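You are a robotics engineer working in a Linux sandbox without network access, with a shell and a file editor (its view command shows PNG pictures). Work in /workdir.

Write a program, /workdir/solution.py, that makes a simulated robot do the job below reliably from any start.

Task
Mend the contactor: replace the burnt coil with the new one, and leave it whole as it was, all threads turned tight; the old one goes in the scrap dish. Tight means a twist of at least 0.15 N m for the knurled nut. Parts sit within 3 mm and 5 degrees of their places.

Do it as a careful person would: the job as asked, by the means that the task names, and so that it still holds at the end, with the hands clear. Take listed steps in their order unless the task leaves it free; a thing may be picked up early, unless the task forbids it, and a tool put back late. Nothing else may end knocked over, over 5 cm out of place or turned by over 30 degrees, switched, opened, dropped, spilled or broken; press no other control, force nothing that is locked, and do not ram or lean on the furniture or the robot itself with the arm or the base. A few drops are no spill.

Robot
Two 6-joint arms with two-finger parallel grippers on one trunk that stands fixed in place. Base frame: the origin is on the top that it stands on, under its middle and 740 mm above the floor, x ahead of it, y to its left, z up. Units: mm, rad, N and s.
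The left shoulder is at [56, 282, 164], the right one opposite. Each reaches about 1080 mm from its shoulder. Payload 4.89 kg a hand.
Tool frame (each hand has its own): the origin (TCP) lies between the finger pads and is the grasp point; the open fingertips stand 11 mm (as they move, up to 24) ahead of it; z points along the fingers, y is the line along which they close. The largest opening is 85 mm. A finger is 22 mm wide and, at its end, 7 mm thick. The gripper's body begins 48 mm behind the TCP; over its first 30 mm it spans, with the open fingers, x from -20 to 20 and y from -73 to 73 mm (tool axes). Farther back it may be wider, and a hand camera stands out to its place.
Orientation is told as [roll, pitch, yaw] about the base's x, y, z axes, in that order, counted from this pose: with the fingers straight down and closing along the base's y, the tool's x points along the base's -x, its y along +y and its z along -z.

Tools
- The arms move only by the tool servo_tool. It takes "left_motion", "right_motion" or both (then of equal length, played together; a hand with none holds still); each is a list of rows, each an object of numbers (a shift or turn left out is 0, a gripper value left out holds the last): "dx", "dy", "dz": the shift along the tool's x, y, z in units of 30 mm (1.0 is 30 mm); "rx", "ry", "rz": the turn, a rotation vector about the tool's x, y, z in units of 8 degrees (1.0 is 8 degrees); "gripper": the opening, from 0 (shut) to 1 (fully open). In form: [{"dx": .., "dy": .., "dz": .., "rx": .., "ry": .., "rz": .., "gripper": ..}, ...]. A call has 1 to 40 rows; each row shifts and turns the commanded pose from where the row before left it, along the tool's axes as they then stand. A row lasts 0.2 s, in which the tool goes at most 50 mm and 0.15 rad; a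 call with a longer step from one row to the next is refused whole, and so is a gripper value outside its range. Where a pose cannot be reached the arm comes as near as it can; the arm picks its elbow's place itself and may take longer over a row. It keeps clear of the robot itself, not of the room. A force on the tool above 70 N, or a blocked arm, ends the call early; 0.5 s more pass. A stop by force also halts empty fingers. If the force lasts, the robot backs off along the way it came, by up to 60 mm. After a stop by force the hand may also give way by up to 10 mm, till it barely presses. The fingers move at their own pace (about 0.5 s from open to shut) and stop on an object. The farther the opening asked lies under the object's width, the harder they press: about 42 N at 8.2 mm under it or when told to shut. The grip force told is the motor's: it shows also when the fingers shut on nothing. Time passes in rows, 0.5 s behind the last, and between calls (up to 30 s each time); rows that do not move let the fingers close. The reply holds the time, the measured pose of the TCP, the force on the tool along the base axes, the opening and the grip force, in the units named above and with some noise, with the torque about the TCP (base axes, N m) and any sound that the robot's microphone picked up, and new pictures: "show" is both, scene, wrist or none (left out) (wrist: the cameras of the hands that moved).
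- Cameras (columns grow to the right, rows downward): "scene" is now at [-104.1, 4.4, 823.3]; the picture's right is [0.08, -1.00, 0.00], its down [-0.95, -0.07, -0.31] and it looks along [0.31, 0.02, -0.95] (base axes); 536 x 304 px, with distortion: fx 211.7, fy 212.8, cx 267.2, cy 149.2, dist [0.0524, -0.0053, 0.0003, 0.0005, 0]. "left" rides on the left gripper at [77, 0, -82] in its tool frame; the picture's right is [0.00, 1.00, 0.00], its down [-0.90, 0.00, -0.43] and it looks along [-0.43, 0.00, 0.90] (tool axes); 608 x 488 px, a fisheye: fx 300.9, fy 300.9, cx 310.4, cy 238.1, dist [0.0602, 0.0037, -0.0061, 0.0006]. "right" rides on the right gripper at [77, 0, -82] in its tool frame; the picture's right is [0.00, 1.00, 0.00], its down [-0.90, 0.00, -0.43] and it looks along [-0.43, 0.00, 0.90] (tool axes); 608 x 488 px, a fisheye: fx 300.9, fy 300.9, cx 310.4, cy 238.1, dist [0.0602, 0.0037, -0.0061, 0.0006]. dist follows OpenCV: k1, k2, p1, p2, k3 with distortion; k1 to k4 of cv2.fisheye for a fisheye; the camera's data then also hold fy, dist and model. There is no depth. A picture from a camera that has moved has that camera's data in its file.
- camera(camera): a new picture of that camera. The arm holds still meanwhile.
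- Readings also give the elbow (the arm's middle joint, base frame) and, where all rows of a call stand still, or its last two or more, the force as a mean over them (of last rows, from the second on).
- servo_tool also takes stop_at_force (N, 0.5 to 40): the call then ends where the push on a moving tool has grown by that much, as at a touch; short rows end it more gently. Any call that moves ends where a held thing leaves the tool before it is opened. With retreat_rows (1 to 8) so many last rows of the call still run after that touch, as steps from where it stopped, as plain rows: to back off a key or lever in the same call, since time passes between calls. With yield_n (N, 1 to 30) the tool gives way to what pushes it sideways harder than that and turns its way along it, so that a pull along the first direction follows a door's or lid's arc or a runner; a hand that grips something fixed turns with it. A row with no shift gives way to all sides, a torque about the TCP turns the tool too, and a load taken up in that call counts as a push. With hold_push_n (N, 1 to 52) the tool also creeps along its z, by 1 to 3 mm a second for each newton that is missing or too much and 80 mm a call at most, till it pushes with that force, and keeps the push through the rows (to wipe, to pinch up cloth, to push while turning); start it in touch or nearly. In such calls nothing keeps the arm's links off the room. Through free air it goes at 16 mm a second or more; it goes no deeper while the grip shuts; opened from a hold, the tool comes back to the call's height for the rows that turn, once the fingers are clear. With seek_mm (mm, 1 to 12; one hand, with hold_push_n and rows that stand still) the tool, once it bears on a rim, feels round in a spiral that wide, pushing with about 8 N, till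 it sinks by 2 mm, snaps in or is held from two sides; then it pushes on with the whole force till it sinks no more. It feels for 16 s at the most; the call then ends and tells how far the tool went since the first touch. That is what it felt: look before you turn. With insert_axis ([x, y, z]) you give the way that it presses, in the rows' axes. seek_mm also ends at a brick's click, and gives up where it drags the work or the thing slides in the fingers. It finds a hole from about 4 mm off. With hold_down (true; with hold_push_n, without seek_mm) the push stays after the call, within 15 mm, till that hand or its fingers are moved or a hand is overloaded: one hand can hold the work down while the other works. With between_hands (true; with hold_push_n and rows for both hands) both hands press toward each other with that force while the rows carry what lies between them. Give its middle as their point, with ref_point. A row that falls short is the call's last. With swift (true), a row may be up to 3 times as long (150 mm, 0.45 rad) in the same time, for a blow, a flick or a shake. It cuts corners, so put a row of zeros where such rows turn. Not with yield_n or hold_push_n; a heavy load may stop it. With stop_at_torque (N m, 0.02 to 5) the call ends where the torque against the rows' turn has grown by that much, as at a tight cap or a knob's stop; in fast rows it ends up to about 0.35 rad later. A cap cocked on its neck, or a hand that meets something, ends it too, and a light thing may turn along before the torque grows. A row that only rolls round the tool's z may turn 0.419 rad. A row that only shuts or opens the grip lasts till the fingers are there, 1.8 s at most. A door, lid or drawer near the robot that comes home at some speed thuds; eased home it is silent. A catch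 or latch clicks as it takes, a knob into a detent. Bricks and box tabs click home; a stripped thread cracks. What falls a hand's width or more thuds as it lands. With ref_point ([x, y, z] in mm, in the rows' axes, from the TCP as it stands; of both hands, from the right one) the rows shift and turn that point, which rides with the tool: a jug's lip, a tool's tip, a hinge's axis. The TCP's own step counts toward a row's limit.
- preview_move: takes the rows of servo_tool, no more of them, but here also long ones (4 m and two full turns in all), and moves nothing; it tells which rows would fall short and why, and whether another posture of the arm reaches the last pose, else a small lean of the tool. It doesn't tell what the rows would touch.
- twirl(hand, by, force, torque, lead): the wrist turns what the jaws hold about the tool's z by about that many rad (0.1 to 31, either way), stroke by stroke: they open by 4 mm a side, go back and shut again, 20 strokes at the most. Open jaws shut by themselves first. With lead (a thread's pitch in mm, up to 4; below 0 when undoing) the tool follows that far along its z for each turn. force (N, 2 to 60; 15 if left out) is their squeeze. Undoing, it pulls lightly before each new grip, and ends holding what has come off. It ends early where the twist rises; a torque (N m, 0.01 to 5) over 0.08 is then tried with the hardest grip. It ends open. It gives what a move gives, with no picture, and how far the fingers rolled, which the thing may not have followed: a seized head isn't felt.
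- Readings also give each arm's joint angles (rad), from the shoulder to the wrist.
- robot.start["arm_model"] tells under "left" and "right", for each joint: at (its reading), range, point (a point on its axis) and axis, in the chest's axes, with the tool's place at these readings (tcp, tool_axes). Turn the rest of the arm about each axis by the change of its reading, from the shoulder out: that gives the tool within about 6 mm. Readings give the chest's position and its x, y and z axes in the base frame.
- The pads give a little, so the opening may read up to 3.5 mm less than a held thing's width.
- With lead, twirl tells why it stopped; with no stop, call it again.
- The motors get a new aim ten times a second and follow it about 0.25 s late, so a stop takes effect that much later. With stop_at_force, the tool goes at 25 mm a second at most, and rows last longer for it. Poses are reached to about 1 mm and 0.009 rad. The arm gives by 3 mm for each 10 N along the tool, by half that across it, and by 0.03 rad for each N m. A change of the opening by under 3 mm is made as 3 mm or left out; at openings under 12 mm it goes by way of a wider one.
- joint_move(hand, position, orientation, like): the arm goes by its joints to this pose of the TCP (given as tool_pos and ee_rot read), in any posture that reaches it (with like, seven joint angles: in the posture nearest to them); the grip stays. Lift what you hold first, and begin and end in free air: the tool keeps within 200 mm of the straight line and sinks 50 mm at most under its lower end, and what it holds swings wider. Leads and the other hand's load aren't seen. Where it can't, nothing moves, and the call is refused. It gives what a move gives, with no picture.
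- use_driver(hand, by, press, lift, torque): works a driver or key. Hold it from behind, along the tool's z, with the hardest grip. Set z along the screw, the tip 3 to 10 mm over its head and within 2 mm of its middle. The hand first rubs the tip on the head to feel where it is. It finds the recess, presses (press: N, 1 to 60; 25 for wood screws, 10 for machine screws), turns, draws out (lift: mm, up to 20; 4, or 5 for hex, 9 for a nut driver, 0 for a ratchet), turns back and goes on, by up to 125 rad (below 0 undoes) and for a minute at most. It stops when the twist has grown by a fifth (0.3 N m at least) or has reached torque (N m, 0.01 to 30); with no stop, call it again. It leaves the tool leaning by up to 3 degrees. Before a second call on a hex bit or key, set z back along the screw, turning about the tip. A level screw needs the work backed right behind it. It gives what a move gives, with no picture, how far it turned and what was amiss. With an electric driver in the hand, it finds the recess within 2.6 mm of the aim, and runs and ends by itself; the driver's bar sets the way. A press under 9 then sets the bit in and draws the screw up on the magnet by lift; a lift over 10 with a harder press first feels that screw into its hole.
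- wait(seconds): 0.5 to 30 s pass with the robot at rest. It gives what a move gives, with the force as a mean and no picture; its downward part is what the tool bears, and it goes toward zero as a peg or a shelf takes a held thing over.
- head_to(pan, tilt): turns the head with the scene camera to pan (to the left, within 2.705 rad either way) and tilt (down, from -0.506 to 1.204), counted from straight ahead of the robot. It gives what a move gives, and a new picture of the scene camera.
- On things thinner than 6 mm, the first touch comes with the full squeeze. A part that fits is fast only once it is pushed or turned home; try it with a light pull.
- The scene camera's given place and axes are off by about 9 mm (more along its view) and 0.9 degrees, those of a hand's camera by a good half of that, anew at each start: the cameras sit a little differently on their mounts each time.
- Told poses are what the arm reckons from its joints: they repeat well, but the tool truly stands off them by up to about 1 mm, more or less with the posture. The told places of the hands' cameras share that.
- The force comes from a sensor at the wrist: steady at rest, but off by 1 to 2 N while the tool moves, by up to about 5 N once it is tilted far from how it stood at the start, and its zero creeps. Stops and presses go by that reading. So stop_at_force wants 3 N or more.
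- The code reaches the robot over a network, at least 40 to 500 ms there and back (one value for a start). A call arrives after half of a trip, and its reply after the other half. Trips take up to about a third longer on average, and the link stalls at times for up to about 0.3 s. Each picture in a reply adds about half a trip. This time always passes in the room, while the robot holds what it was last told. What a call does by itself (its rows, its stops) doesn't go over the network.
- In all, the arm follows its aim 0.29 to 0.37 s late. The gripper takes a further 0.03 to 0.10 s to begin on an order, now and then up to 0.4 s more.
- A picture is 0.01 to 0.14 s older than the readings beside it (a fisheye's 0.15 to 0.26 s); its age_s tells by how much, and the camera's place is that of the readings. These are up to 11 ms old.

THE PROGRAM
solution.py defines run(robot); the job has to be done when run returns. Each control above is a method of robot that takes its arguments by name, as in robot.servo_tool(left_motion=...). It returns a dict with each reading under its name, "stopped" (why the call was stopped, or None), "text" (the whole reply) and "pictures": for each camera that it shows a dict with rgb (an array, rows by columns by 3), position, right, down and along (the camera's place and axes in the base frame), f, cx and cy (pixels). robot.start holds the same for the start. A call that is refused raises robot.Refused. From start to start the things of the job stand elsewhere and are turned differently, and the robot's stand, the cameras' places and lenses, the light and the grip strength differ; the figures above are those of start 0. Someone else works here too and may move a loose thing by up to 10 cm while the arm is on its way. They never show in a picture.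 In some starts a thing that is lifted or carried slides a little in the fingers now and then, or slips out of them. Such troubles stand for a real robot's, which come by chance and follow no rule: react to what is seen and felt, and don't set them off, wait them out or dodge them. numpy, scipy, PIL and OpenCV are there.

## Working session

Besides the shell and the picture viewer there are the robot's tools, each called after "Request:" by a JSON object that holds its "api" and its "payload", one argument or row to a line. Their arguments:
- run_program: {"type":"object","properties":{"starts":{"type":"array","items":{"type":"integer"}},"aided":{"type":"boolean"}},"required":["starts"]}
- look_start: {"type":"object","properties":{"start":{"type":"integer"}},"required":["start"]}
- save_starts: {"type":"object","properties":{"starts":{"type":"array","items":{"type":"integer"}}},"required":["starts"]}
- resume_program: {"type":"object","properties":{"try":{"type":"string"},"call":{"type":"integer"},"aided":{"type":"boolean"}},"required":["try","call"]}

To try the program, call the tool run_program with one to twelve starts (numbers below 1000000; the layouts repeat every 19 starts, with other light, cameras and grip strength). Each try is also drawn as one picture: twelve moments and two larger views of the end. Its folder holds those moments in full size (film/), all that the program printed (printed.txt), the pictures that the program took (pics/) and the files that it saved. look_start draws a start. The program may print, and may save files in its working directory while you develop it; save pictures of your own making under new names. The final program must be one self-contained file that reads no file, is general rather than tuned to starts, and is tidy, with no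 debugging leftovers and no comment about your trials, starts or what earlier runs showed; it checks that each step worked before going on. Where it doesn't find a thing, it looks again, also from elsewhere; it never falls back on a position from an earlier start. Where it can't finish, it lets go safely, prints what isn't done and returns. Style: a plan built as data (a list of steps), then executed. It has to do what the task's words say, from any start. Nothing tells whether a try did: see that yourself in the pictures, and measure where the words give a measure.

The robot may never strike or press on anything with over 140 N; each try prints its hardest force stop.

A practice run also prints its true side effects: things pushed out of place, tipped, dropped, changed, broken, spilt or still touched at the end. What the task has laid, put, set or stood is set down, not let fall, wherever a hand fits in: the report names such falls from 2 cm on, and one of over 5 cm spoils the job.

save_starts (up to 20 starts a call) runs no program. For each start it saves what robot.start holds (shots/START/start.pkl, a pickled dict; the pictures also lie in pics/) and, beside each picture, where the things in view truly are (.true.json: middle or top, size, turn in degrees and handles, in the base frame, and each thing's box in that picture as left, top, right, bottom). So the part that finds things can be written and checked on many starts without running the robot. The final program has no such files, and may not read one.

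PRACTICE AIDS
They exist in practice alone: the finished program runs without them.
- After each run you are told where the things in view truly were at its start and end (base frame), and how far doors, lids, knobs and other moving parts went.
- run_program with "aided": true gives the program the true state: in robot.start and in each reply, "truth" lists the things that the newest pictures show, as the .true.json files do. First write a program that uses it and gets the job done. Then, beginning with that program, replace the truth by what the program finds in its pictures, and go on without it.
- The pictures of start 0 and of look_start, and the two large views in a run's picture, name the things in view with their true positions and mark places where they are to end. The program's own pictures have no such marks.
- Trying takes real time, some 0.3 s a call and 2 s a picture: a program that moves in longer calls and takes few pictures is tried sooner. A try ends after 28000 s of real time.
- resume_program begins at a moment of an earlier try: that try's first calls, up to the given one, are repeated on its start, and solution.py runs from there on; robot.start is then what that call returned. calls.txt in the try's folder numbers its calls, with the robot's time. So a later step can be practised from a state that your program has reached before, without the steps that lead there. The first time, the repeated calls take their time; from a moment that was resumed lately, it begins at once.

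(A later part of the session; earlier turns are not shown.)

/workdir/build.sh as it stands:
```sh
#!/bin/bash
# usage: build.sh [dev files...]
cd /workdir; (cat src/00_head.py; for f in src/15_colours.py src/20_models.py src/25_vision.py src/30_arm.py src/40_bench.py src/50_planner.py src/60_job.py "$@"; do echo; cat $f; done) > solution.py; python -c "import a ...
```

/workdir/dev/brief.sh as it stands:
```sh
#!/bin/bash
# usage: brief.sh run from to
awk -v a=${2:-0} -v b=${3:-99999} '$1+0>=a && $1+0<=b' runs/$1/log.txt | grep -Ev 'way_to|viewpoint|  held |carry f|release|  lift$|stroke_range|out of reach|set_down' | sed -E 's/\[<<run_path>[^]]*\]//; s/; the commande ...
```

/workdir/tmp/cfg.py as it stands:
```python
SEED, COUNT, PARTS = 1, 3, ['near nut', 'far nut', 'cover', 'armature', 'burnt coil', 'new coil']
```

Request:
{"api": "resume_program", "payload": {
  "try": "032_start104",
  "call": 207,
  "aided": true
}}

```text
start 104: the program ran to its end; ended at 580 s after 78 calls; force stops 0; side effects: none; picture: runs/036_start104/film.png
truly, at the start (base frame, mm): new coil middle [83.0, 65.0, 14.0], turned -10.0 degrees; contactor cover middle [210.0, 40.0, 55.0], turned -90.0 degrees; knurled nut middle [179.0, 59.0, 95.0], turned -90.0 degrees; knurled nut middle [241.0, 21.0, 95.0], turned -90.0 degrees; con scrap top [243.0, -193.0, 4.0], turned -76.0 degrees; contactor leaflet middle [480.0, 33.0, 133.0], turned -92.0 degrees; scrap dish middle [243.0, -193.0, 14.0], turned -76.0 degrees
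truly, at the end (base frame, mm): new coil middle [210.0, 39.0, 30.0], turned -90.0 degrees; armature middle [211.0, 39.0, 56.0], turned -90.0 degrees; contactor cover middle [210.0, 216.0, 31.0], turned -90.0 degrees; knurled nut middle [99.0, 155.0, 9.0], turned -122.0 degrees; knurled nut middle [321.0, 132.0, 9.0], turned -155.0 degrees; burnt coil middle [242.0, -194.0, 18.0], turned -61.0 degrees; con scrap top [243.0, -193.0, 4.0], turned -76.0 degrees; scrap dish middle [243.0, -193.0, 14.0], turned -76.0 degrees; contactor leaflet middle [480.0, 33.0, 133.0], turned -92.0 degrees
The contactor is mended.
578.9 end cpu 38 views 15 mount [-0.75  0.95 19.66  0.   -0.   -0.  ]
```

```bash
cd /workdir && echo "SEED, COUNT, PARTS = 2, 3, ['near nut', 'far nut', 'cover', 'armature', 'burnt coil', 'new coil']" > tmp/cfg.py && ./build.sh dev/trace.py tmp/cfg.py dev/drops.py
```

```text
2124 solution.py
```

Request:
{"api": "run_program", "payload": {
  "starts": [53,54,55,56,57,58,59,60],
  "aided": true
}}

```text
start 53: the program ran to its end; ended at 2106 s after 1233 calls; force stops 0; side effects: none; picture: runs/037_start53/film.png
truly, at the start (base frame, mm): new coil middle [4.0, 91.0, 14.0], turned 45.0 degrees; contactor cover middle [160.0, 90.0, 55.0], turned -90.0 degrees; knurled nut middle [129.0, 109.0, 95.0], turned -90.0 degrees; knurled nut middle [191.0, 71.0, 95.0], turned -90.0 degrees; con scrap top [169.0, -136.0, 4.0], turned 6.0 degrees; contactor leaflet middle [418.0, 76.0, 133.0], turned -90.0 degrees; scrap dish middle [169.0, -136.0, 14.0], turned 6.0 degrees
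truly, at the end (base frame, mm): contactor cover middle [160.0, 90.0, 55.0], turned -90.0 degrees; knurled nut middle [129.0, 109.0, 95.0], turned 67.0 degrees; knurled nut middle [191.0, 71.0, 95.0], turned -134.0 degrees; burnt coil middle [167.0, -136.0, 18.0], turned -120.0 degrees; con scrap top [169.0, -136.0, 4.0], turned 6.0 degrees; scrap dish middle [169.0, -136.0, 14.0], turned 6.0 degrees; contactor leaflet middle [418.0, 76.0, 133.0], turned -90.0 degrees
885.9 !! carry Failure the held thing left the tool new coil [-172.  131.   68.   -2.    0.]
1003.7 DROPPED ('armature', 1) [160.  90. 133.  -0.  -0.]
1329.9 DROPPED ('cover', 1) [160.  90. 185.   0.  -0.]
The contactor is mended.
2105.7 end cpu 381 views 163 mount [-1.12  4.13  1.1   0.    0.    0.  ]

start 54: the program ran to its end; ended at 1645 s after 690 calls; force stops 0; side effects: none; picture: runs/037_start54/film.png
truly, at the start (base frame, mm): new coil middle [197.0, 1.0, 14.0], turned 24.0 degrees; contactor cover middle [310.0, 140.0, 55.0], turned -90.0 degrees; knurled nut middle [279.0, 159.0, 95.0], turned -90.0 degrees; knurled nut middle [341.0, 121.0, 95.0], turned -90.0 degrees; con scrap top [326.0, -127.0, 4.0], turned 111.0 degrees; contactor leaflet middle [547.0, 208.0, 133.0], turned -93.0 degrees; scrap dish middle [326.0, -127.0, 14.0], turned 111.0 degrees
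truly, at the end (base frame, mm): contactor cover middle [310.0, 140.0, 55.0], turned -90.0 degrees; knurled nut middle [279.0, 159.0, 95.0], turned 81.0 degrees; knurled nut middle [341.0, 121.0, 95.0], turned 17.0 degrees; burnt coil middle [325.0, -126.0, 18.0], turned -90.0 degrees; con scrap top [326.0, -127.0, 4.0], turned 111.0 degrees; scrap dish middle [326.0, -127.0, 14.0], turned 111.0 degrees; contactor leaflet middle [547.0, 208.0, 133.0], turned -93.0 degrees
456.3 DROPPED ('cover', 1) [310. 140. 186.  -0.   0.]
727.2 DROPPED ('near nut', 1) [278. 159. 144.  -0.   0.]
1094.1 DROPPED ('far nut', 1) [340. 121. 164.   0.   0.]
The contactor is mended.
1645.2 end cpu 188 views 132 mount [ 2.99  0.56  2.18 -0.01 -0.01  0.01]

start 55: the program ran to its end; ended at 1227 s after 589 calls; force stops 0; side effects: none; picture: runs/037_start55/film.png
truly, at the start (base frame, mm): new coil middle [165.0, 180.0, 14.0], turned 38.0 degrees; contactor cover middle [260.0, 90.0, 55.0], turned -90.0 degrees; knurled nut middle [229.0, 109.0, 95.0], turned -90.0 degrees; knurled nut middle [291.0, 71.0, 95.0], turned -90.0 degrees; con scrap top [176.0, -125.0, 4.0], turned 176.0 degrees; contactor leaflet middle [490.0, 0.0, 133.0], turned -95.0 degrees
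truly, at the end (base frame, mm): contactor cover middle [260.0, 90.0, 55.0], turned -90.0 degrees; knurled nut middle [229.0, 109.0, 95.0], turned 154.0 degrees; knurled nut middle [291.0, 71.0, 95.0], turned 108.0 degrees; burnt coil middle [175.0, -126.0, 18.0], turned -60.0 degrees; con scrap top [176.0, -125.0, 4.0], turned 176.0 degrees; scrap dish middle [176.0, -125.0, 14.0], turned 176.0 degrees; contactor leaflet middle [490.0, 0.0, 133.0], turned -95.0 degrees
135.8 DROPPED ('near nut', 0) [254.  60. 166.   1.  -0.]
385.8 DROPPED ('burnt coil', 0) [260.  91. 130.  -0.  -0.]
552.1 SLID cover v71 [-0.   0.2 67.7] tilt 0.2 c0.47 e0.08 c1.30 e0.70 w 56.1 err [0.8 0.  0.1] true tilt 0 yaw 0.0
The contactor is mended.
1226.9 end cpu 118 views 107 mount [-3.91  0.33 -2.49  0.01 -0.   -0.01]

start 56: the program ran to its end; ended at 2813 s after 1172 calls; force stops 0; side effects: none; picture: runs/037_start56/film.png
truly, at the start (base frame, mm): new coil middle [66.0, 158.0, 14.0], turned -40.0 degrees; contactor cover middle [210.0, 140.0, 55.0], turned -90.0 degrees; knurled nut middle [179.0, 159.0, 95.0], turned -90.0 degrees; knurled nut middle [241.0, 121.0, 95.0], turned -90.0 degrees; con scrap top [184.0, -65.0, 4.0], turned -64.0 degrees; contactor leaflet middle [497.0, 101.0, 133.0], turned -87.0 degrees; scrap dish middle [184.0, -65.0, 14.0], turned -64.0 degrees
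truly, at the end (base frame, mm): new coil middle [210.0, 140.0, 30.0], turned -90.0 degrees; armature middle [82.0, -173.0, 28.0], turned -107.0 degrees; contactor cover middle [275.0, 300.0, 31.0], turned -90.0 degrees; knurled nut middle [-30.0, 175.0, 9.0], turned 157.0 degrees; knurled nut middle [336.0, 73.0, 9.0], turned -152.0 degrees; burnt coil middle [86.0, -217.0, 18.0], turned -45.0 degrees; con scrap top [110.0, -194.0, 4.0], turned -42.0 degrees; contactor leaflet middle [497.0, 101.0, 133.0], turned -87.0 degrees
383.2 DROPPED ('new coil', 1) [210. 139. 129.  -0.  -0.]
553.1 DROPPED ('armature', 1) [165.  69. 134.   0.  -0.]
2807.3 !! do Failure the armature is not to be seen  [240.  41. 380.   1.  -0.]
Stopped: the armature is not to be seen. Not done: put the armature back; put the cover back; screw the near nut tight; screw the far nut tight; go over the near nut again, now that the cover is drawn down; go over the far nut again; check that the burnt coil lies in the dish; take the hand away.
2812.8 end cpu 1112 views 266 mount [-1.79  0.39 -4.63  0.   -0.   -0.01]

start 57: the program ran to its end; ended at 918 s after 559 calls; force stops 0; side effects: none; picture: runs/037_start57/film.png
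truly, at the start (base frame, mm): new coil middle [278.0, -17.0, 14.0], turned 99.0 degrees; contactor cover middle [160.0, 40.0, 55.0], turned -90.0 degrees; knurled nut middle [129.0, 59.0, 95.0], turned -90.0 degrees; knurled nut middle [191.0, 21.0, 95.0], turned -90.0 degrees; con scrap top [130.0, -149.0, 4.0], turned 156.0 degrees; contactor leaflet middle [434.0, 31.0, 133.0], turned -85.0 degrees
truly, at the end (base frame, mm): contactor cover middle [160.0, 40.0, 55.0], turned -90.0 degrees; knurled nut middle [402.0, 351.0, 9.0], turned 167.0 degrees; knurled nut middle [271.0, -156.0, 9.0], turned -81.0 degrees; burnt coil middle [126.0, -157.0, 23.0], turned 119.0 degrees; con scrap top [126.0, -157.0, 4.0], turned 159.0 degrees; contactor leaflet middle [434.0, 31.0, 133.0], turned -85.0 degrees
ROPPED ('near nut', 0) [ 89. 124. 166.   1.   0.]
186.5 !! carry Failure the held thing left the tool near nut [274. 296.  73.   0.   0.]
361.7 UNSEEN armature v35 [-0.1  0.  33.1] tilt 0.0 c0.07 e0.10 c0.55 e0.07 w 40.0 err [-0.7  0.3 17.4] true tilt 0 yaw 0.0
438.5 !! carry Failure the held thing left the tool burnt coil [144. -56.  85.  -0.  -0.]
501.5 DROPPED ('burnt coil', 0) [ 129. -149.  103.    2.   -0.]
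731.5 !! way_to Failure there is no clear way to [380.3 306.6  66.1   0.2   0.3]  [160.  40. 124.  -0.   0.]
878.8 !! carry Failure the arm did not get to [383.2 351.8  66.3   0.    1.1] (the arm was blocked (hand on something outside) near nut 
883.3 !! carry Failure the arm did not get to [364.5 348.3  70.3  -0.    0.9] (the arm was blocked (hand on something outside) near nut 
886.1 !! carry Failure the arm did not get to [377.8 348.2  70.7  -0.    0.9] (the arm was blocked (hand on something outside) near nut 
888.9 !! carry Failure the arm did not get to [377.  348.5  71.3   0.    0.9] (the arm was blocked (hand on something outside) near nut 
891.8 !! carry Failure the arm did not get to [376.1 348.7  72.   -0.    0.9] (the arm was blocked (hand on something outside) near nut 
894.6 !! carry Failure the arm did not get to [374.9 349.1  72.9   0.    0.9] (the arm was blocked near nut [361. 350.  73.   0.   1.]
898.2 !! carry Failure the arm did not get to [374.4 349.5  73.1   0.    0.9] (the arm was blocked (hand on something outside) near nut 
902.2 !! carry Failure the arm did not get to [361.3 349.3  73.7   0.    0.9] (the arm was blocked near nut [344. 349.  75.   0.   1.]
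906.1 !! carry Failure the arm did not get to [357.2 349.1  75.    0.    0.9] (the arm was blocked (hand on something outside) near nut 
906.1 !! do Failure the arm did not get to [357.2 349.1  75.    0.    0.9] (the arm was blocked (hand on something outside) near nut [34
Stopped: the arm did not get to [357.2 349.1  75.    0.    0.9] (stopped in row 3 (left hand): the arm was blocked (hand on something outside); the commanded pose is now the measured one). Not done: screw the near nut tight; screw the far nut tight; go over the near nut again, now that the cover is drawn down; go over the far nut again; check that the burnt coil lies in the dish; take the hand away.
910.4 !! carry Failure the arm did not get to [355.3 348.6  70.   -0.    0.9] (the arm was blocked near nut [355. 348.  74.   0.   1.]
918.2 end cpu 198 views 95 mount [ 5.61  0.85  9.03 -0.02 -0.    0.01]

start 58: the program ran to its end; ended at 1953 s after 925 calls; force stops 0; side effects: none; picture: runs/037_start58/film.png
truly, at the start (base frame, mm): new coil middle [104.0, 15.0, 14.0], turned 96.0 degrees; contactor cover middle [260.0, -10.0, 55.0], turned -90.0 degrees; knurled nut middle [229.0, 9.0, 95.0], turned -90.0 degrees; knurled nut middle [291.0, -29.0, 95.0], turned -90.0 degrees; con scrap top [265.0, -249.0, 4.0], turned 116.0 degrees; contactor leaflet middle [498.0, -3.0, 133.0], turned -81.0 degrees; scrap dish middle [265.0, -249.0, 14.0], turned 116.0 degrees
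truly, at the end (base frame, mm): contactor cover middle [260.0, -10.0, 55.0], turned -90.0 degrees; knurled nut middle [229.0, 9.0, 95.0], turned -42.0 degrees; knurled nut middle [291.0, -29.0, 95.0], turned -115.0 degrees; burnt coil middle [263.0, -250.0, 18.0], turned -61.0 degrees; con scrap top [265.0, -249.0, 4.0], turned 116.0 degrees; scrap dish middle [265.0, -249.0, 14.0], turned 116.0 degrees; contactor leaflet middle [498.0, -3.0, 133.0], turned -81.0 degrees
318.4 DROPPED ('burnt coil', 0) [261. -11. 116.  -0.   0.]
543.5 DROPPED ('cover', 1) [260. -10. 187.  -0.  -0.]
863.2 DROPPED ('near nut', 1) [229.   9. 164.  -0.   0.]
914.0 !! lift Failure the near nut is caught  [230.   9. 152.   0.   0.]
966.0 !! lift Failure the near nut is caught  [230.   9. 153.   1.  -0.]
1018.3 !! lift Failure the near nut is caught  [229.   9. 153.  -1.   0.]
1069.7 !! lift Failure the near nut is caught  [229.   9. 154.   1.   0.]
1118.7 !! lift Failure the near nut is caught  [229.   9. 155.  -1.   0.]
1169.9 !! lift Failure the near nut is caught  [229.   9. 154.   2.  -0.]
1217.8 !! lift Failure the near nut is caught  [230.   9. 152.  -2.   0.]
The contactor is mended.
1952.9 end cpu 318 views 166 mount [ -5.83   4.15 -12.07  -0.01   0.01  -0.01]

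start 59: the program ran to its end; ended at 1133 s after 580 calls; force stops 0; side effects: none; picture: runs/037_start59/film.png
truly, at the start (base frame, mm): new coil middle [66.0, 117.0, 14.0], turned -18.0 degrees; contactor cover middle [160.0, 40.0, 55.0], turned -90.0 degrees; knurled nut middle [129.0, 59.0, 95.0], turned -90.0 degrees; knurled nut middle [191.0, 21.0, 95.0], turned -90.0 degrees; con scrap top [105.0, -154.0, 4.0], turned -46.0 degrees; contactor leaflet middle [373.0, 161.0, 133.0], turned -99.0 degrees
truly, at the end (base frame, mm): new coil middle [160.0, 40.0, 30.0], turned -90.0 degrees; armature middle [160.0, 41.0, 56.0], turned -89.0 degrees; contactor cover middle [90.0, 207.0, 31.0], turned 87.0 degrees; knurled nut middle [268.0, -168.0, 9.0], turned 22.0 degrees; knurled nut middle [190.0, -74.0, 9.0], turned 54.0 degrees; burnt coil middle [103.0, -154.0, 18.0], turned -90.0 degrees; con scrap top [105.0, -154.0, 4.0], turned -46.0 degrees; contactor leaflet middle [373.0, 161.0, 133.0], turned -99.0 degrees; scrap dish middle [105.0, -154.0, 14.0], turned -46.0 degrees
158.9 DROPPED ('near nut', 0) [203. 112. 167.   2.  -0.]
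688.9 DROPPED ('armature', 1) [159.  40. 115.   0.  -0.]
928.3 DROPPED ('cover', 1) [160.  40. 187.   0.  -0.]
1082.2 !! way_to Failure there is no clear way to [ 65.2 206.  103.1   0.   -0.8] cover [109. 206.  79.  -0.   1.]
1091.8 !! way_to Failure there is no clear way to [122.3 224.6  87.   -0.8   0.8] cover [109. 206.  79.  -0.   1.]
1095.0 !! way_to Failure there is no clear way to [122.4 224.6  87.   -0.8   0.8] cover [109. 206.  79.  -0.   1.]
1098.3 !! way_to Failure there is no clear way to [122.4 224.6  87.   -0.8   0.8] cover [109. 206.  79.  -0.   1.]
1101.5 !! way_to Failure there is no clear way to [122.4 224.6  87.   -0.8   0.8] cover [109. 206.  79.  -0.   1.]
1104.8 !! way_to Failure there is no clear way to [122.4 224.6  87.   -0.8   0.8] cover [109. 206.  79.  -0.   1.]
1108.2 !! way_to Failure there is no clear way to [122.4 224.6  87.   -0.8   0.8] cover [109. 206.  79.  -0.   1.]
1111.5 !! way_to Failure there is no clear way to [122.4 224.6  87.   -0.8   0.8] cover [109. 206.  79.  -0.   1.]
1114.8 !! way_to Failure there is no clear way to [122.4 224.6  87.   -0.8   0.8] cover [109. 206.  79.  -0.   1.]
1114.8 !! do Failure there is no clear way to [122.4 224.6  87.   -0.8   0.8] cover [109. 206.  79.  -0.   1.]
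Stopped: there is no clear way to [122.4 224.6  87.   -0.8   0.8]. Not done: put the cover back; screw the near nut tight; screw the far nut tight; go over the near nut again, now that the cover is drawn down; go over the far nut again; check that the burnt coil lies in the dish; take the hand away.
1118.2 !! way_to Failure there is no clear way to [122.4 224.6  87.   -0.8   0.8] cover [109. 206.  79.  -0.   1.]
1132.5 end cpu 252 views 106 mount [ 3.39 -3.94 -9.98  0.    0.02 -0.  ]

start 60: the program ran to its end; ended at 1377 s after 644 calls; force stops 0; side effects: none; picture: runs/037_start60/film.png
truly, at the start (base frame, mm): new coil middle [156.0, -18.0, 14.0], turned -32.0 degrees; contactor cover middle [260.0, 90.0, 55.0], turned -90.0 degrees; knurled nut middle [229.0, 109.0, 95.0], turned -90.0 degrees; knurled nut middle [291.0, 71.0, 95.0], turned -90.0 degrees; con scrap top [290.0, -67.0, 4.0], turned -119.0 degrees; contactor leaflet middle [533.0, 115.0, 133.0], turned -92.0 degrees; scrap dish middle [290.0, -67.0, 14.0], turned -119.0 degrees
truly, at the end (base frame, mm): contactor cover middle [260.0, 90.0, 55.0], turned -90.0 degrees; knurled nut middle [229.0, 109.0, 95.0], turned 159.0 degrees; knurled nut middle [291.0, 71.0, 95.0], turned 66.0 degrees; burnt coil middle [290.0, -68.0, 18.0], turned -90.0 degrees; con scrap top [290.0, -67.0, 4.0], turned -119.0 degrees; scrap dish middle [290.0, -67.0, 14.0], turned -119.0 degrees; contactor leaflet middle [533.0, 115.0, 133.0], turned -92.0 degrees
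123.6 DROPPED ('near nut', 0) [229. 109. 166.   2.  -0.]
186.1 UNSEEN near nut v18 [-0.4  0.4 26.1] tilt 0.1 c-0.42 e0.10 c-0.12 e0.07 w 21.8 err [  0.1   0.2 -19. ] true tilt 0 yaw -67.0
471.1 DROPPED ('armature', 1) [260.  90. 133.   0.   0.]
682.2 DROPPED ('near nut', 1) [230. 108. 164.  -0.  -0.]
The contactor is mended.
1377.4 end cpu 140 views 125 mount [-0.79  3.88 -1.81 -0.   -0.    0.  ]
```

```bash
cd /workdir && bash dev/brief.sh 037_start57 690 886 | grep -v -E "scan|sight_freely" | cut -c1-200; grep -E "way_to" runs/037_start57/log.txt | awk '$1>860 && $1<880' | cut -c1-300
```

```text
 693.4 lower 71.50 67.50 -> -0.40
 696.3 accept armature [v72] S(P([160. 41. 38.] yaw 0 tilt 0) c0.50 e0.28) True err [-0. -0. 0.] true tilt 0 yaw 0.0
 696.3 do put the cover back
 696.3 take cover
 696.3 grasp cover P([191.9 215.8 0. ] yaw -0 tilt 0) True -> Grasp([191.93 215.75 47. -0. 0. ] open 72 w 56 swing 0.00 True)
 699.5 accept cover [v73] S(P([192. 215.7 0. ] yaw -0 tilt 0) c1.44 e0.75) True err [ 0. -0.3 0. ] true tilt 0 yaw 0.0
 706.3 lower 47.00 47.00 -> 0.80
 710.3 insert cover
 728.6 lower 71.76 67.76 -> 0.14
 731.5 accept cover [v78] S(P([160.7 40.3 24. ] yaw -0 tilt 0) c1.02 e0.72) True err [0.7 0.3 0. ] true tilt 0 yaw 0.0
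 731.5 do screw the near nut tight
 731.5 take near nut
 731.5 grasp near nut P([361.4 303.3 11.5] yaw 113 tilt 92) True -> Grasp([380.25 306.58 29.66 0.17 0.3 ] open 39 w 23 swing -0.50 False)
 731.5 recover near nut
 739.9 examine near nut P([361.6 301.4 11.7] yaw 107 tilt 90) P([361.4 303.3 12.3] yaw 113 tilt 92)
 758.4 accept near nut [v80 v81 v82] S(P([361.2 303.6 12. ] yaw -170 tilt 91) c0.86 e0.36) False err [-0.4 0. 0.9] true tilt 90 yaw 10.0
 758.4 take near nut
 758.4 grasp near nut P([361.2 303.6 12. ] yaw -170 tilt 91) True -> Grasp([379.46 306.73 28.59 0.17 0.3 ] open 39 w 23 swing -0.48 False)
 768.0 accept near nut [v83] S(P([361.6 303.4 12. ] yaw -170 tilt 91) c0.88 e0.38) True err [ 0. -0.2 0.9] true tilt 90 yaw 10.0
 774.1 lower 28.59 28.59 -> -0.09
 777.5 put_aside -0.48
 777.5 free_spot near nut P([12.8 0. 21.4] yaw -180 tilt 106) -0.18 [379.69 306.44 64.54] -> [380.48 337.65 29.37 -0.79 -0.18]
 788.5 lower 29.37 27.31 -> 0.63
 794.2 examine near nut P([345.2 227.4 0. ] yaw -22 tilt 0) P([380.2 338.5 0. ] yaw -45 tilt 0)
 807.9 REJECT near nut [v85 v86 v87] S(P([344.4 215.6 5.5] yaw -97 tilt 61) c0.90 e0.08) False err [ -34.7 -116. -0.3] true tilt 62 yaw 266.0
 807.9 examine near nut P([398.9 154.8 11.7] yaw -159 tilt 90) P([380.2 338.5 0. ] yaw -45 tilt 0)
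 822.0 REJECT near nut [v88 v89 v90] S(P([369.8 156.6 5.5] yaw -133 tilt 61) c1.26 e0.02) False err [ -5.1 -176.9 -0.3] true tilt 62 yaw 266.0
 833.6 examine near nut P([372.3 341.3 11.7] yaw 60 tilt 90) P([380.2 338.5 0. ] yaw -45 tilt 0)
 849.8 accept near nut [v92 v93 v94] S(P([374.8 343.8 5.5] yaw -44 tilt 61) c0.83 e0.36) False err [ 0.2 -0.3 -0.3] true tilt 62 yaw 266.0
 849.8 take near nut
 849.8 grasp near nut P([374.8 343.8 5.5] yaw -44 tilt 61) True -> Grasp([383.3 335.75 30.36 2.38 0. ] open 39 w 23 swing 1.06 False)
 863.6 accept near nut [v95] S(P([374.7 343.9 5.5] yaw -44 tilt 61) c1.06 e0.40) True err [ 0.1 -0.2 -0.3] true tilt 62 yaw 266.0
 869.6 lower 30.36 30.36 -> 0.14
 872.9 put_aside 1.06
 872.9 free_spot near nut P([-11.7 0. 24.8] yaw -0 tilt 119) 1.06 [383.22 335.79 66.32] -> [383.22 351.79 22.27 0. 1.06]
 878.8 !! carry Failure the arm did not get to [383.2 351.8 66.3 0. 1.1] (the arm was blocked (hand on something outside) near nut [368. 348. 70. 0. 1.]
 878.8 recover near nut
 879.8 put_aside
 879.8 free_spot near nut P([-11.7 0. 24.8] yaw -0 tilt 119) 0.86 [367.6 348.3 69.5] -> [364.46 348.3 26.33 -0. 0.86]
 883.3 !! carry Failure the arm did not get to [364.5 348.3 70.3 -0. 0.9] (the arm was blocked (hand on something outside) near nut [365. 348. 71. 0. 1.]
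 883.3 recover near nut
 884.2 put_aside
 884.2 free_spot near nut P([-11.7 0. 24.8] yaw -0 tilt 119) 0.86 [364.9 348.2 70.7] -> [377.79 348.2 26.3 -0. 0.86]
 872.9      way_to [383.22 351.79  66.27   0.     1.06] 22.40 -> [[383.22 351.79  66.32   0.     1.06] [383.22 351.79  66.27   0.     1.06]] (0.0s)
 879.8       way_to [364.46 348.3   70.33  -0.     0.86] 22.40 -> [[367.6  348.3   70.33   0.49   0.86] [364.46 348.3   70.33  -0.     0.86]] (0.0s)
```

View /workdir/runs/037_start57/film.png

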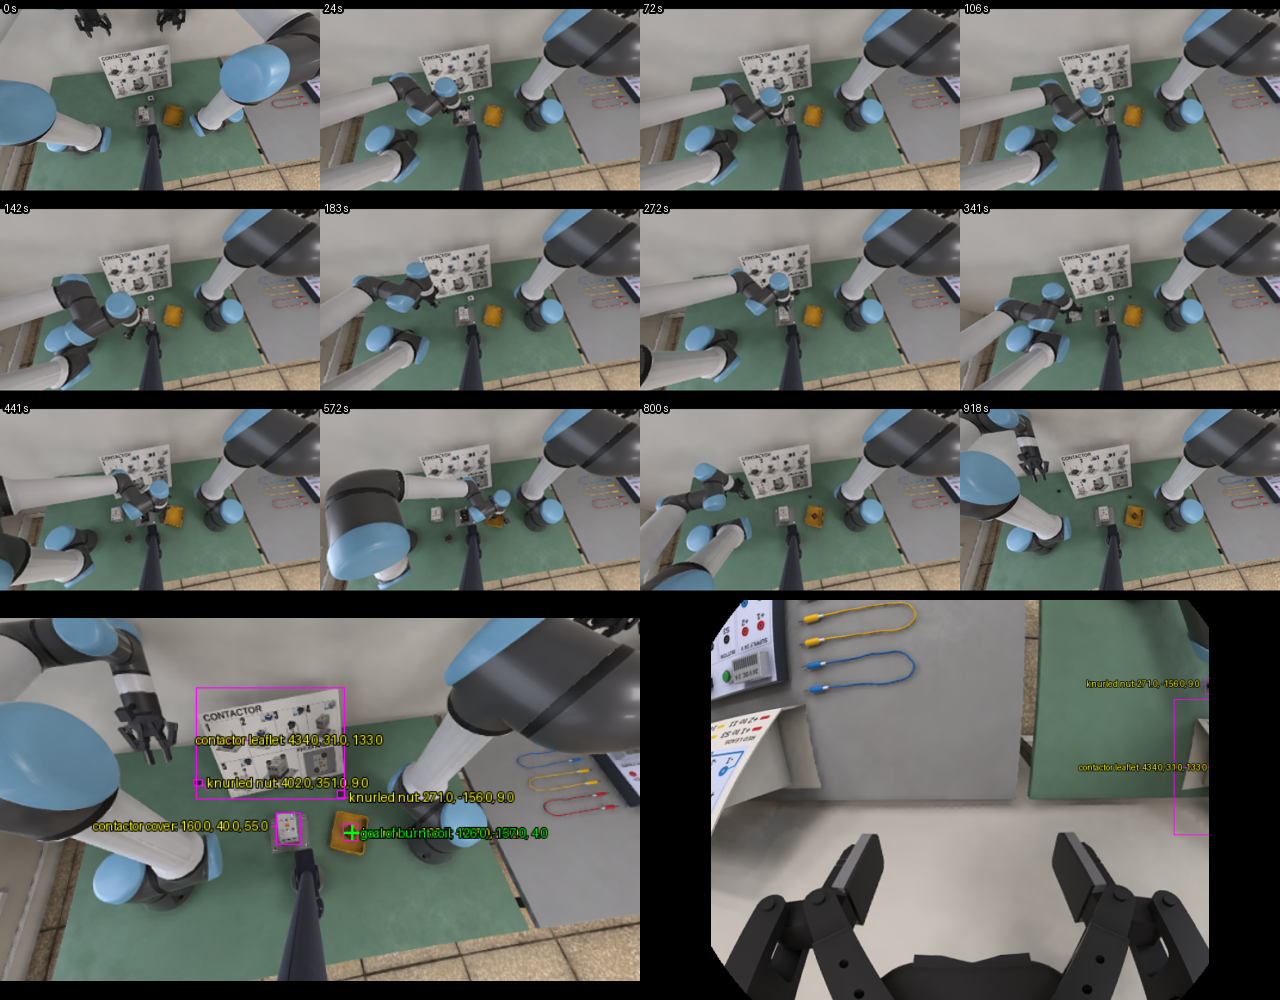

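```bash
cd /workdir && ls && wc -l src/* && cat build.sh && ls runs 2>/dev/null | tail -5
```

```text
build.sh
dev
old
pics
runs
shots
solution.py
src
start0
tmp
   86 src/00_head.py
   20 src/15_colours.py
  314 src/20_models.py
  333 src/25_vision.py
  177 src/30_arm.py
  218 src/40_bench.py
  283 src/50_planner.py
  537 src/60_job.py
 1968 total
#!/bin/bash
# usage: build.sh [dev files...]
cd /workdir; (cat src/00_head.py; for f in src/15_colours.py src/20_models.py src/25_vision.py src/30_arm.py src/40_bench.py src/50_planner.py src/60_job.py "$@"; do echo; cat $f; done) > solution.py; python -c "import ast;ast.parse(open('solution.py').read())"; wc -l solution.py
037_start56
037_start57
037_start58
037_start59
037_start60
```

```bash
cd /workdir && cat src/40_bench* 
```

```text
# ---------------------------------------------------------------- what is known of the bench

@dataclass(eq=False)
class Thing:
    """A thing on the bench. Its doubt tells by how much its place may be wrong."""
    name: str
    model: Model
    crisp: float                # the share of its edges that a good picture shows at the least
    place: np.ndarray = None
    doubt: float = np.inf

    @property
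    def middle(self):
        return carry(self.place, self.model.middle)

    @property
    def points(self):
        return carry(self.place, self.model.hull)

    def bulk(self, place):
        model = self.model
        return Solid('any', place @ frame(model.middle), model.size / 2, round=model.round)


@dataclass(eq=False, kw_only=True)
class Part(Thing):
    seat: tuple                 # its place in the contactor
    entry: float                # the height of its foot where it begins to engage
    grip: float                 # the height of the TCP above its foot in the straight grip
    pinch: float                # the height of the middle of the faces that the pads press on
    face: float                 # how far those faces reach round their middle
    slides: tuple               # how far it may slide up and down in the fingers and still be fitted
    covers: str = None          # the loose part that it hides once it is fitted
    mishap: bool = False        # whether something went wrong when it was last held
    spot: np.ndarray = None     # the pose of the tool at the place that is kept free for it

    @property
    def straight_hold(self):
        return frame([0, 0, self.grip], TOOL_DOWN)


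def make_parts():
    nut = dict(entry=100, grip=26.5, pinch=13.35, face=3.65, slides=(-4.5, 4))
    coil = dict(seat=(0, 0, 16), entry=42, grip=33, pinch=14, face=12, slides=(-2, 9))
    return [Part('near nut', NUT, 0.2, seat=(*STUDS[0], 86), **nut),
            Part('far nut', NUT, 0.2, seat=(*STUDS[1], 86), **nut),
            Part('cover', COVER, 0.35, seat=(0, 0, 24), entry=100, grip=47, pinch=31, face=26, slides=(-5, 20),
                 covers='armature'),
            Part('armature', ARMATURE, 0.16, seat=(0, 0, 38), entry=46, grip=33, pinch=30, face=5, slides=(-8, 12),
                 covers='new coil'),
            Part('burnt coil', BURNT_COIL, 0.15, **coil), Part('new coil', NEW_COIL, 0.16, **coil)]


def shift_between(model, place, other):
    """How far the model's corners move from one place to the other."""
    corners = np.array([[0, 0, 0], [0, 0, model.high[2]]]) if model.round else model.hull
    return np.linalg.norm(carry(place, corners) - carry(other, corners), axis=1).max()


class Bench:
    """The things, where they are, and how pictures tell that."""
    DISH_FLOOR, THREAD = 4.0, 5.0

    def __init__(self):
        self.mat = Mat()
        self.base, self.dish = Thing('contactor', BASE, 0.3), Thing('scrap dish', DISH, 0.05)
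        self.leaflet = Thing('leaflet', LEAFLET, 0.05)
        self.parts = {part.name: part for part in make_parts()}

    def scenery(self, without=None):
        """The solids that pictures should show."""
        solids = [solid for thing in (self.base, self.dish, *self.parts.values())
                  if thing is not without and not thing.doubt for solid in thing.model.at(thing.place)]
        if self.leaflet is not without and not self.leaflet.doubt:
            solids += [replace(solid, material='any') for solid in LEAFLET.at(self.leaflet.place)[:2]]
        return solids

    def obstacles(self, without=None):
        """The solids to keep away from."""
        solids = [solid.grown(margin) for thing, margin in ((self.base, 0), (self.dish, 0), (self.leaflet, 8))
                  if not thing.doubt for solid in thing.model.at(thing.place) if solid.half.min() > 1]
        return solids + CAMERA_STAND + [part.bulk(part.place).grown(part.doubt) for part in self.parts.values()
                                        if part is not without and part.doubt < np.inf]

    def seat(self, part):
        return self.base.place @ frame(part.seat)

    def seats(self, part):
        """The places of a part in its seat; for a nut, those along its thread."""
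        rises = np.linspace(0, self.THREAD, 3) if part.model.round else [0]
        return [self.seat(part) @ frame(rise * UP) for rise in rises]

    def seated(self, part):
        """Whether a part sits in its seat; a nut may be anywhere on its thread."""
        offset = np.linalg.inv(self.seat(part)) @ part.place
        if part.model.round:
            return np.hypot(*offset[:2, 3]) < 2.2 and offset[2, 3] < self.THREAD + 2.5 and tilt_of(offset) < 0.15
        turned = wrap(yaw_of(offset), 2 * PI if part.model.mark else PI)
        return np.linalg.norm(offset[:3, 3]) < 2.4 and abs(turned) < 0.07 and tilt_of(offset) < 0.07

    def on_contactor(self, part):
        return gaps(BASE.at(self.base.place)[:1], np.vstack([part.points, part.middle]) * [1, 1, 0]).min() < 1

    def in_dish(self, part):
        inside = np.abs(carry(np.linalg.inv(self.dish.place), part.points)[:, :2]) < DISH.high[:2]
        return inside.all() and part.points[:, 2].min() < self.DISH_FLOOR + 4

    def border(self, thing):
        return None if thing is self.leaflet else self.mat.border

    def evidence(self, thing, views, model=None):
        return [Evidence(view, model or thing.model, self.scenery(thing), self.border(thing)) for view in views]

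    def sight(self, thing, evidence, places, spread, **options):
        """Fits the edges from each of these places; the best sighting first."""
        views, sightings = [one.view for one in evidence], []
        for place in places:
            place, edges = fit_edges(views, evidence[0].model, place, spread, self.scenery(thing), self.border(thing),
                                     **options)
            sightings.append(Sighting(place, scores(evidence, place[None], 9000, 0)[0], edges))
        return sorted(sightings, key=lambda sighting: -sighting.score)

    def accept(self, thing, views, sighting, expected=False):
        """Takes a sighting for true if it is clear; less will do where it only confirms what was expected."""
        ease = 0.6 if expected else 1.0
        good = sighting.edges > np.interp(sighting.colours, [-0.1, 0.3 * ease],
                                          [max(thing.crisp * 1.8, 0.28), thing.crisp * ease], left=np.inf)
        if good:
            thing.place = mark_in_front(views, thing.model, sighting.place, self.scenery(thing))
        thing.doubt = 0.0 if good else np.inf
        return good

    def locate(self, thing, views):
        """Measures a thing that should lie near its known place; tells whether it is there."""
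        model, evidence, known = thing.model, self.evidence(thing, views), thing.place
        if model.round and self.seated(thing):
            places = nudged(self.seat(thing), model, np.outer(np.arange(-1, 16, 0.5), np.eye(6)[2]), np.eye(3))
            places = [places[np.argmax(scores(evidence, places, 1500, 0))], *self.seats(thing)]
            spread = [0.35, 0.35, 2, 0, 0, 0]
        else:
            changes = [[*point, 0, 0, 0.12 * step]
                       for point, step in product(square_of_points([0, 0], 12, 4, 0), range(-2, 3))]
            places = climb(evidence, nudged(known, model, np.array(changes), np.eye(3)),
                           np.array([2, 2, 0, 0, 0, 0.06]), count=8)
            places, spread = [known, *places[:2]], [2, 2, 0, 0, 0, 0.05]
        best = self.sight(thing, evidence, places, spread)[0]
        return self.accept(thing, views, best, shift_between(model, known, best.place) < 2.5)

    def scan(self, thing, views, middle, reach, ups=(UP,), turns=None, model=None):
        """Sightings of a thing anywhere round a point, the best first."""
        model = model or thing.model
        step = np.clip(model.radius / 4, 7, 25)
        turns = np.arange(0, 2 * PI, 2 * step / model.radius) if turns is None else turns
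        places = model.laid(lying_places(model, square_of_points(middle, reach, step, 0), ups, turns), 0)
        if len(ups) > 1:
            places = np.vstack([places, lying_places(
                model, square_of_points(self.base.place[:2, 3], 70, step, np.arange(25, 130, 18)), ups, turns)])
        evidence, found = self.evidence(thing, views, model), []
        promise, middles = scores(evidence, places, 200, step / 2, -0.5), places[:, :3] @ np.r_[model.middle, 1]
        for count in (20, 10, 6, 6):
            near = np.linalg.norm(middles - middles[np.argmax(promise)], axis=1) < model.radius + step
            found += list(climb(evidence, places[near], np.array([step / 2, step / 2, 0, 0, 0, step / model.radius]),
                                count)[:count // 6])
            promise[near] = -np.inf
        return self.sight(thing, evidence, found, [3, 3, 0, 0, 0, 0.05])

    def relocate(self, thing, views):
        """Measures an upright thing that may have been moved; tells whether it is seen."""
        best = self.scan(thing, views, thing.middle, 120)[0]
        return self.accept(thing, views, best, np.linalg.norm((best.place - thing.place)[:2, 3]) < 4)

    def examine(self, part, views, last):
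        """Makes out from several sides how a part lies, turned least from its last place; tells whether it could."""
        model, evidence, middle = part.model, self.evidence(part, views), part.middle
        step, turns, sightings = max(model.radius / 5, 6), np.arange(12) * PI / 6, []
        to_floor = gaps(DISH.at(self.dish.place)[1:] + BASE.at(self.base.place)[:1], middle * [1, 1, 0])
        floors = [0.0] * int(to_floor > 0) + [self.DISH_FLOOR] * int(to_floor < 15)
        for up, floor in product(model.rests, floors):
            places = model.laid(lying_places(model, square_of_points(middle, 5.5 * step, step, 0), [up], turns), floor)
            places = climb(evidence, places, np.array([step / 2, step / 2, 0, 0, 0, 0.15]), count=8)
            sightings += self.sight(part, evidence, places[:2], [2, 2, 0, 0, 0, 0.05])
        if np.linalg.norm((middle - self.base.place[:3, 3])[:2]) < 90:
            sightings += self.sight(part, evidence, self.seats(part), [0.7, 0.7, 2 * model.round, 0, 0, 0.02])
        best = max(sightings, key=lambda sighting: sighting.score)
        free = self.sight_freely(part, evidence, middle)
        best = free if free.score > best.score + 0.12 else best
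        if (best.place * last)[:3, :2].sum() < 0:
            best.place = best.place @ HALF_ROUND
        return self.accept(part, views, best)

    def sight_freely(self, part, evidence, middle):
        """The best sighting of a part that may lean or hang in any way."""
        model, step = part.model, max(part.model.radius / 4, 9)
        heights = np.arange(8, max(middle[2], 60) + 70, step)
        places = lying_places(model, square_of_points(middle, 4.5 * step, step, heights), DIRECTIONS[5::22], [0, 1, 2])
        middle = carry(climb(evidence, places, np.repeat([step / 2, 0.4], 3), count=10)[0], model.middle)
        middles, found = square_of_points(middle, 5, 5, middle[2] + np.array([-5, 0, 5])), []
        for ups in np.split(DIRECTIONS, 3):
            places = lying_places(model, middles, ups, np.arange(1 if model.round else 12) * PI / 6)
            found += list(climb(evidence, places, np.repeat([2.5, 0.14], 3), count=30)[:4])
        best = self.sight(part, evidence, found, np.repeat([4, 0.15], 3), reaches=(9, 6, 4, 3, 2))[0].place
        flipped = best @ frame(model.middle, TOOL_DOWN) @ frame(-model.middle)
        return self.sight(part, evidence, [best, flipped], np.repeat([2, 0.08], 3))[0]

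    def measure_held(self, part, view, axes):
        """Measures a part in the fingers, along which it may have slid; tells whether it is seen there."""
        model, evidence, known = part.model, self.evidence(part, [view]), part.place
        still = self.sight(part, evidence, [known], [0.7, 0.5, 0.5, 0.005, 0.015, 0.015], axes=axes)[0]
        slides = nudged(known, model, np.outer(np.arange(-14, 36), np.eye(6)[2]), axes)
        slid = self.sight(part, evidence, slides[[np.argmax(evidence[0].score(slides, 1500, 0))]],
                          [0.8, 0.5, 2, 0.01, 0.04, 0.015], axes=axes)[0]
        way = abs((slid.place - known)[:3, 3] @ axes[:, 2])
        best = slid if slid.score > still.score + (0.04 if way > 1.5 else 0.2) else still
        seen = best.colours > -0.3 and best.edges > part.crisp * (0.7 if best is still else 0.9)
        if seen:
            part.place = mark_in_front([view], model, best.place, self.scenery(part))
        return seen
```

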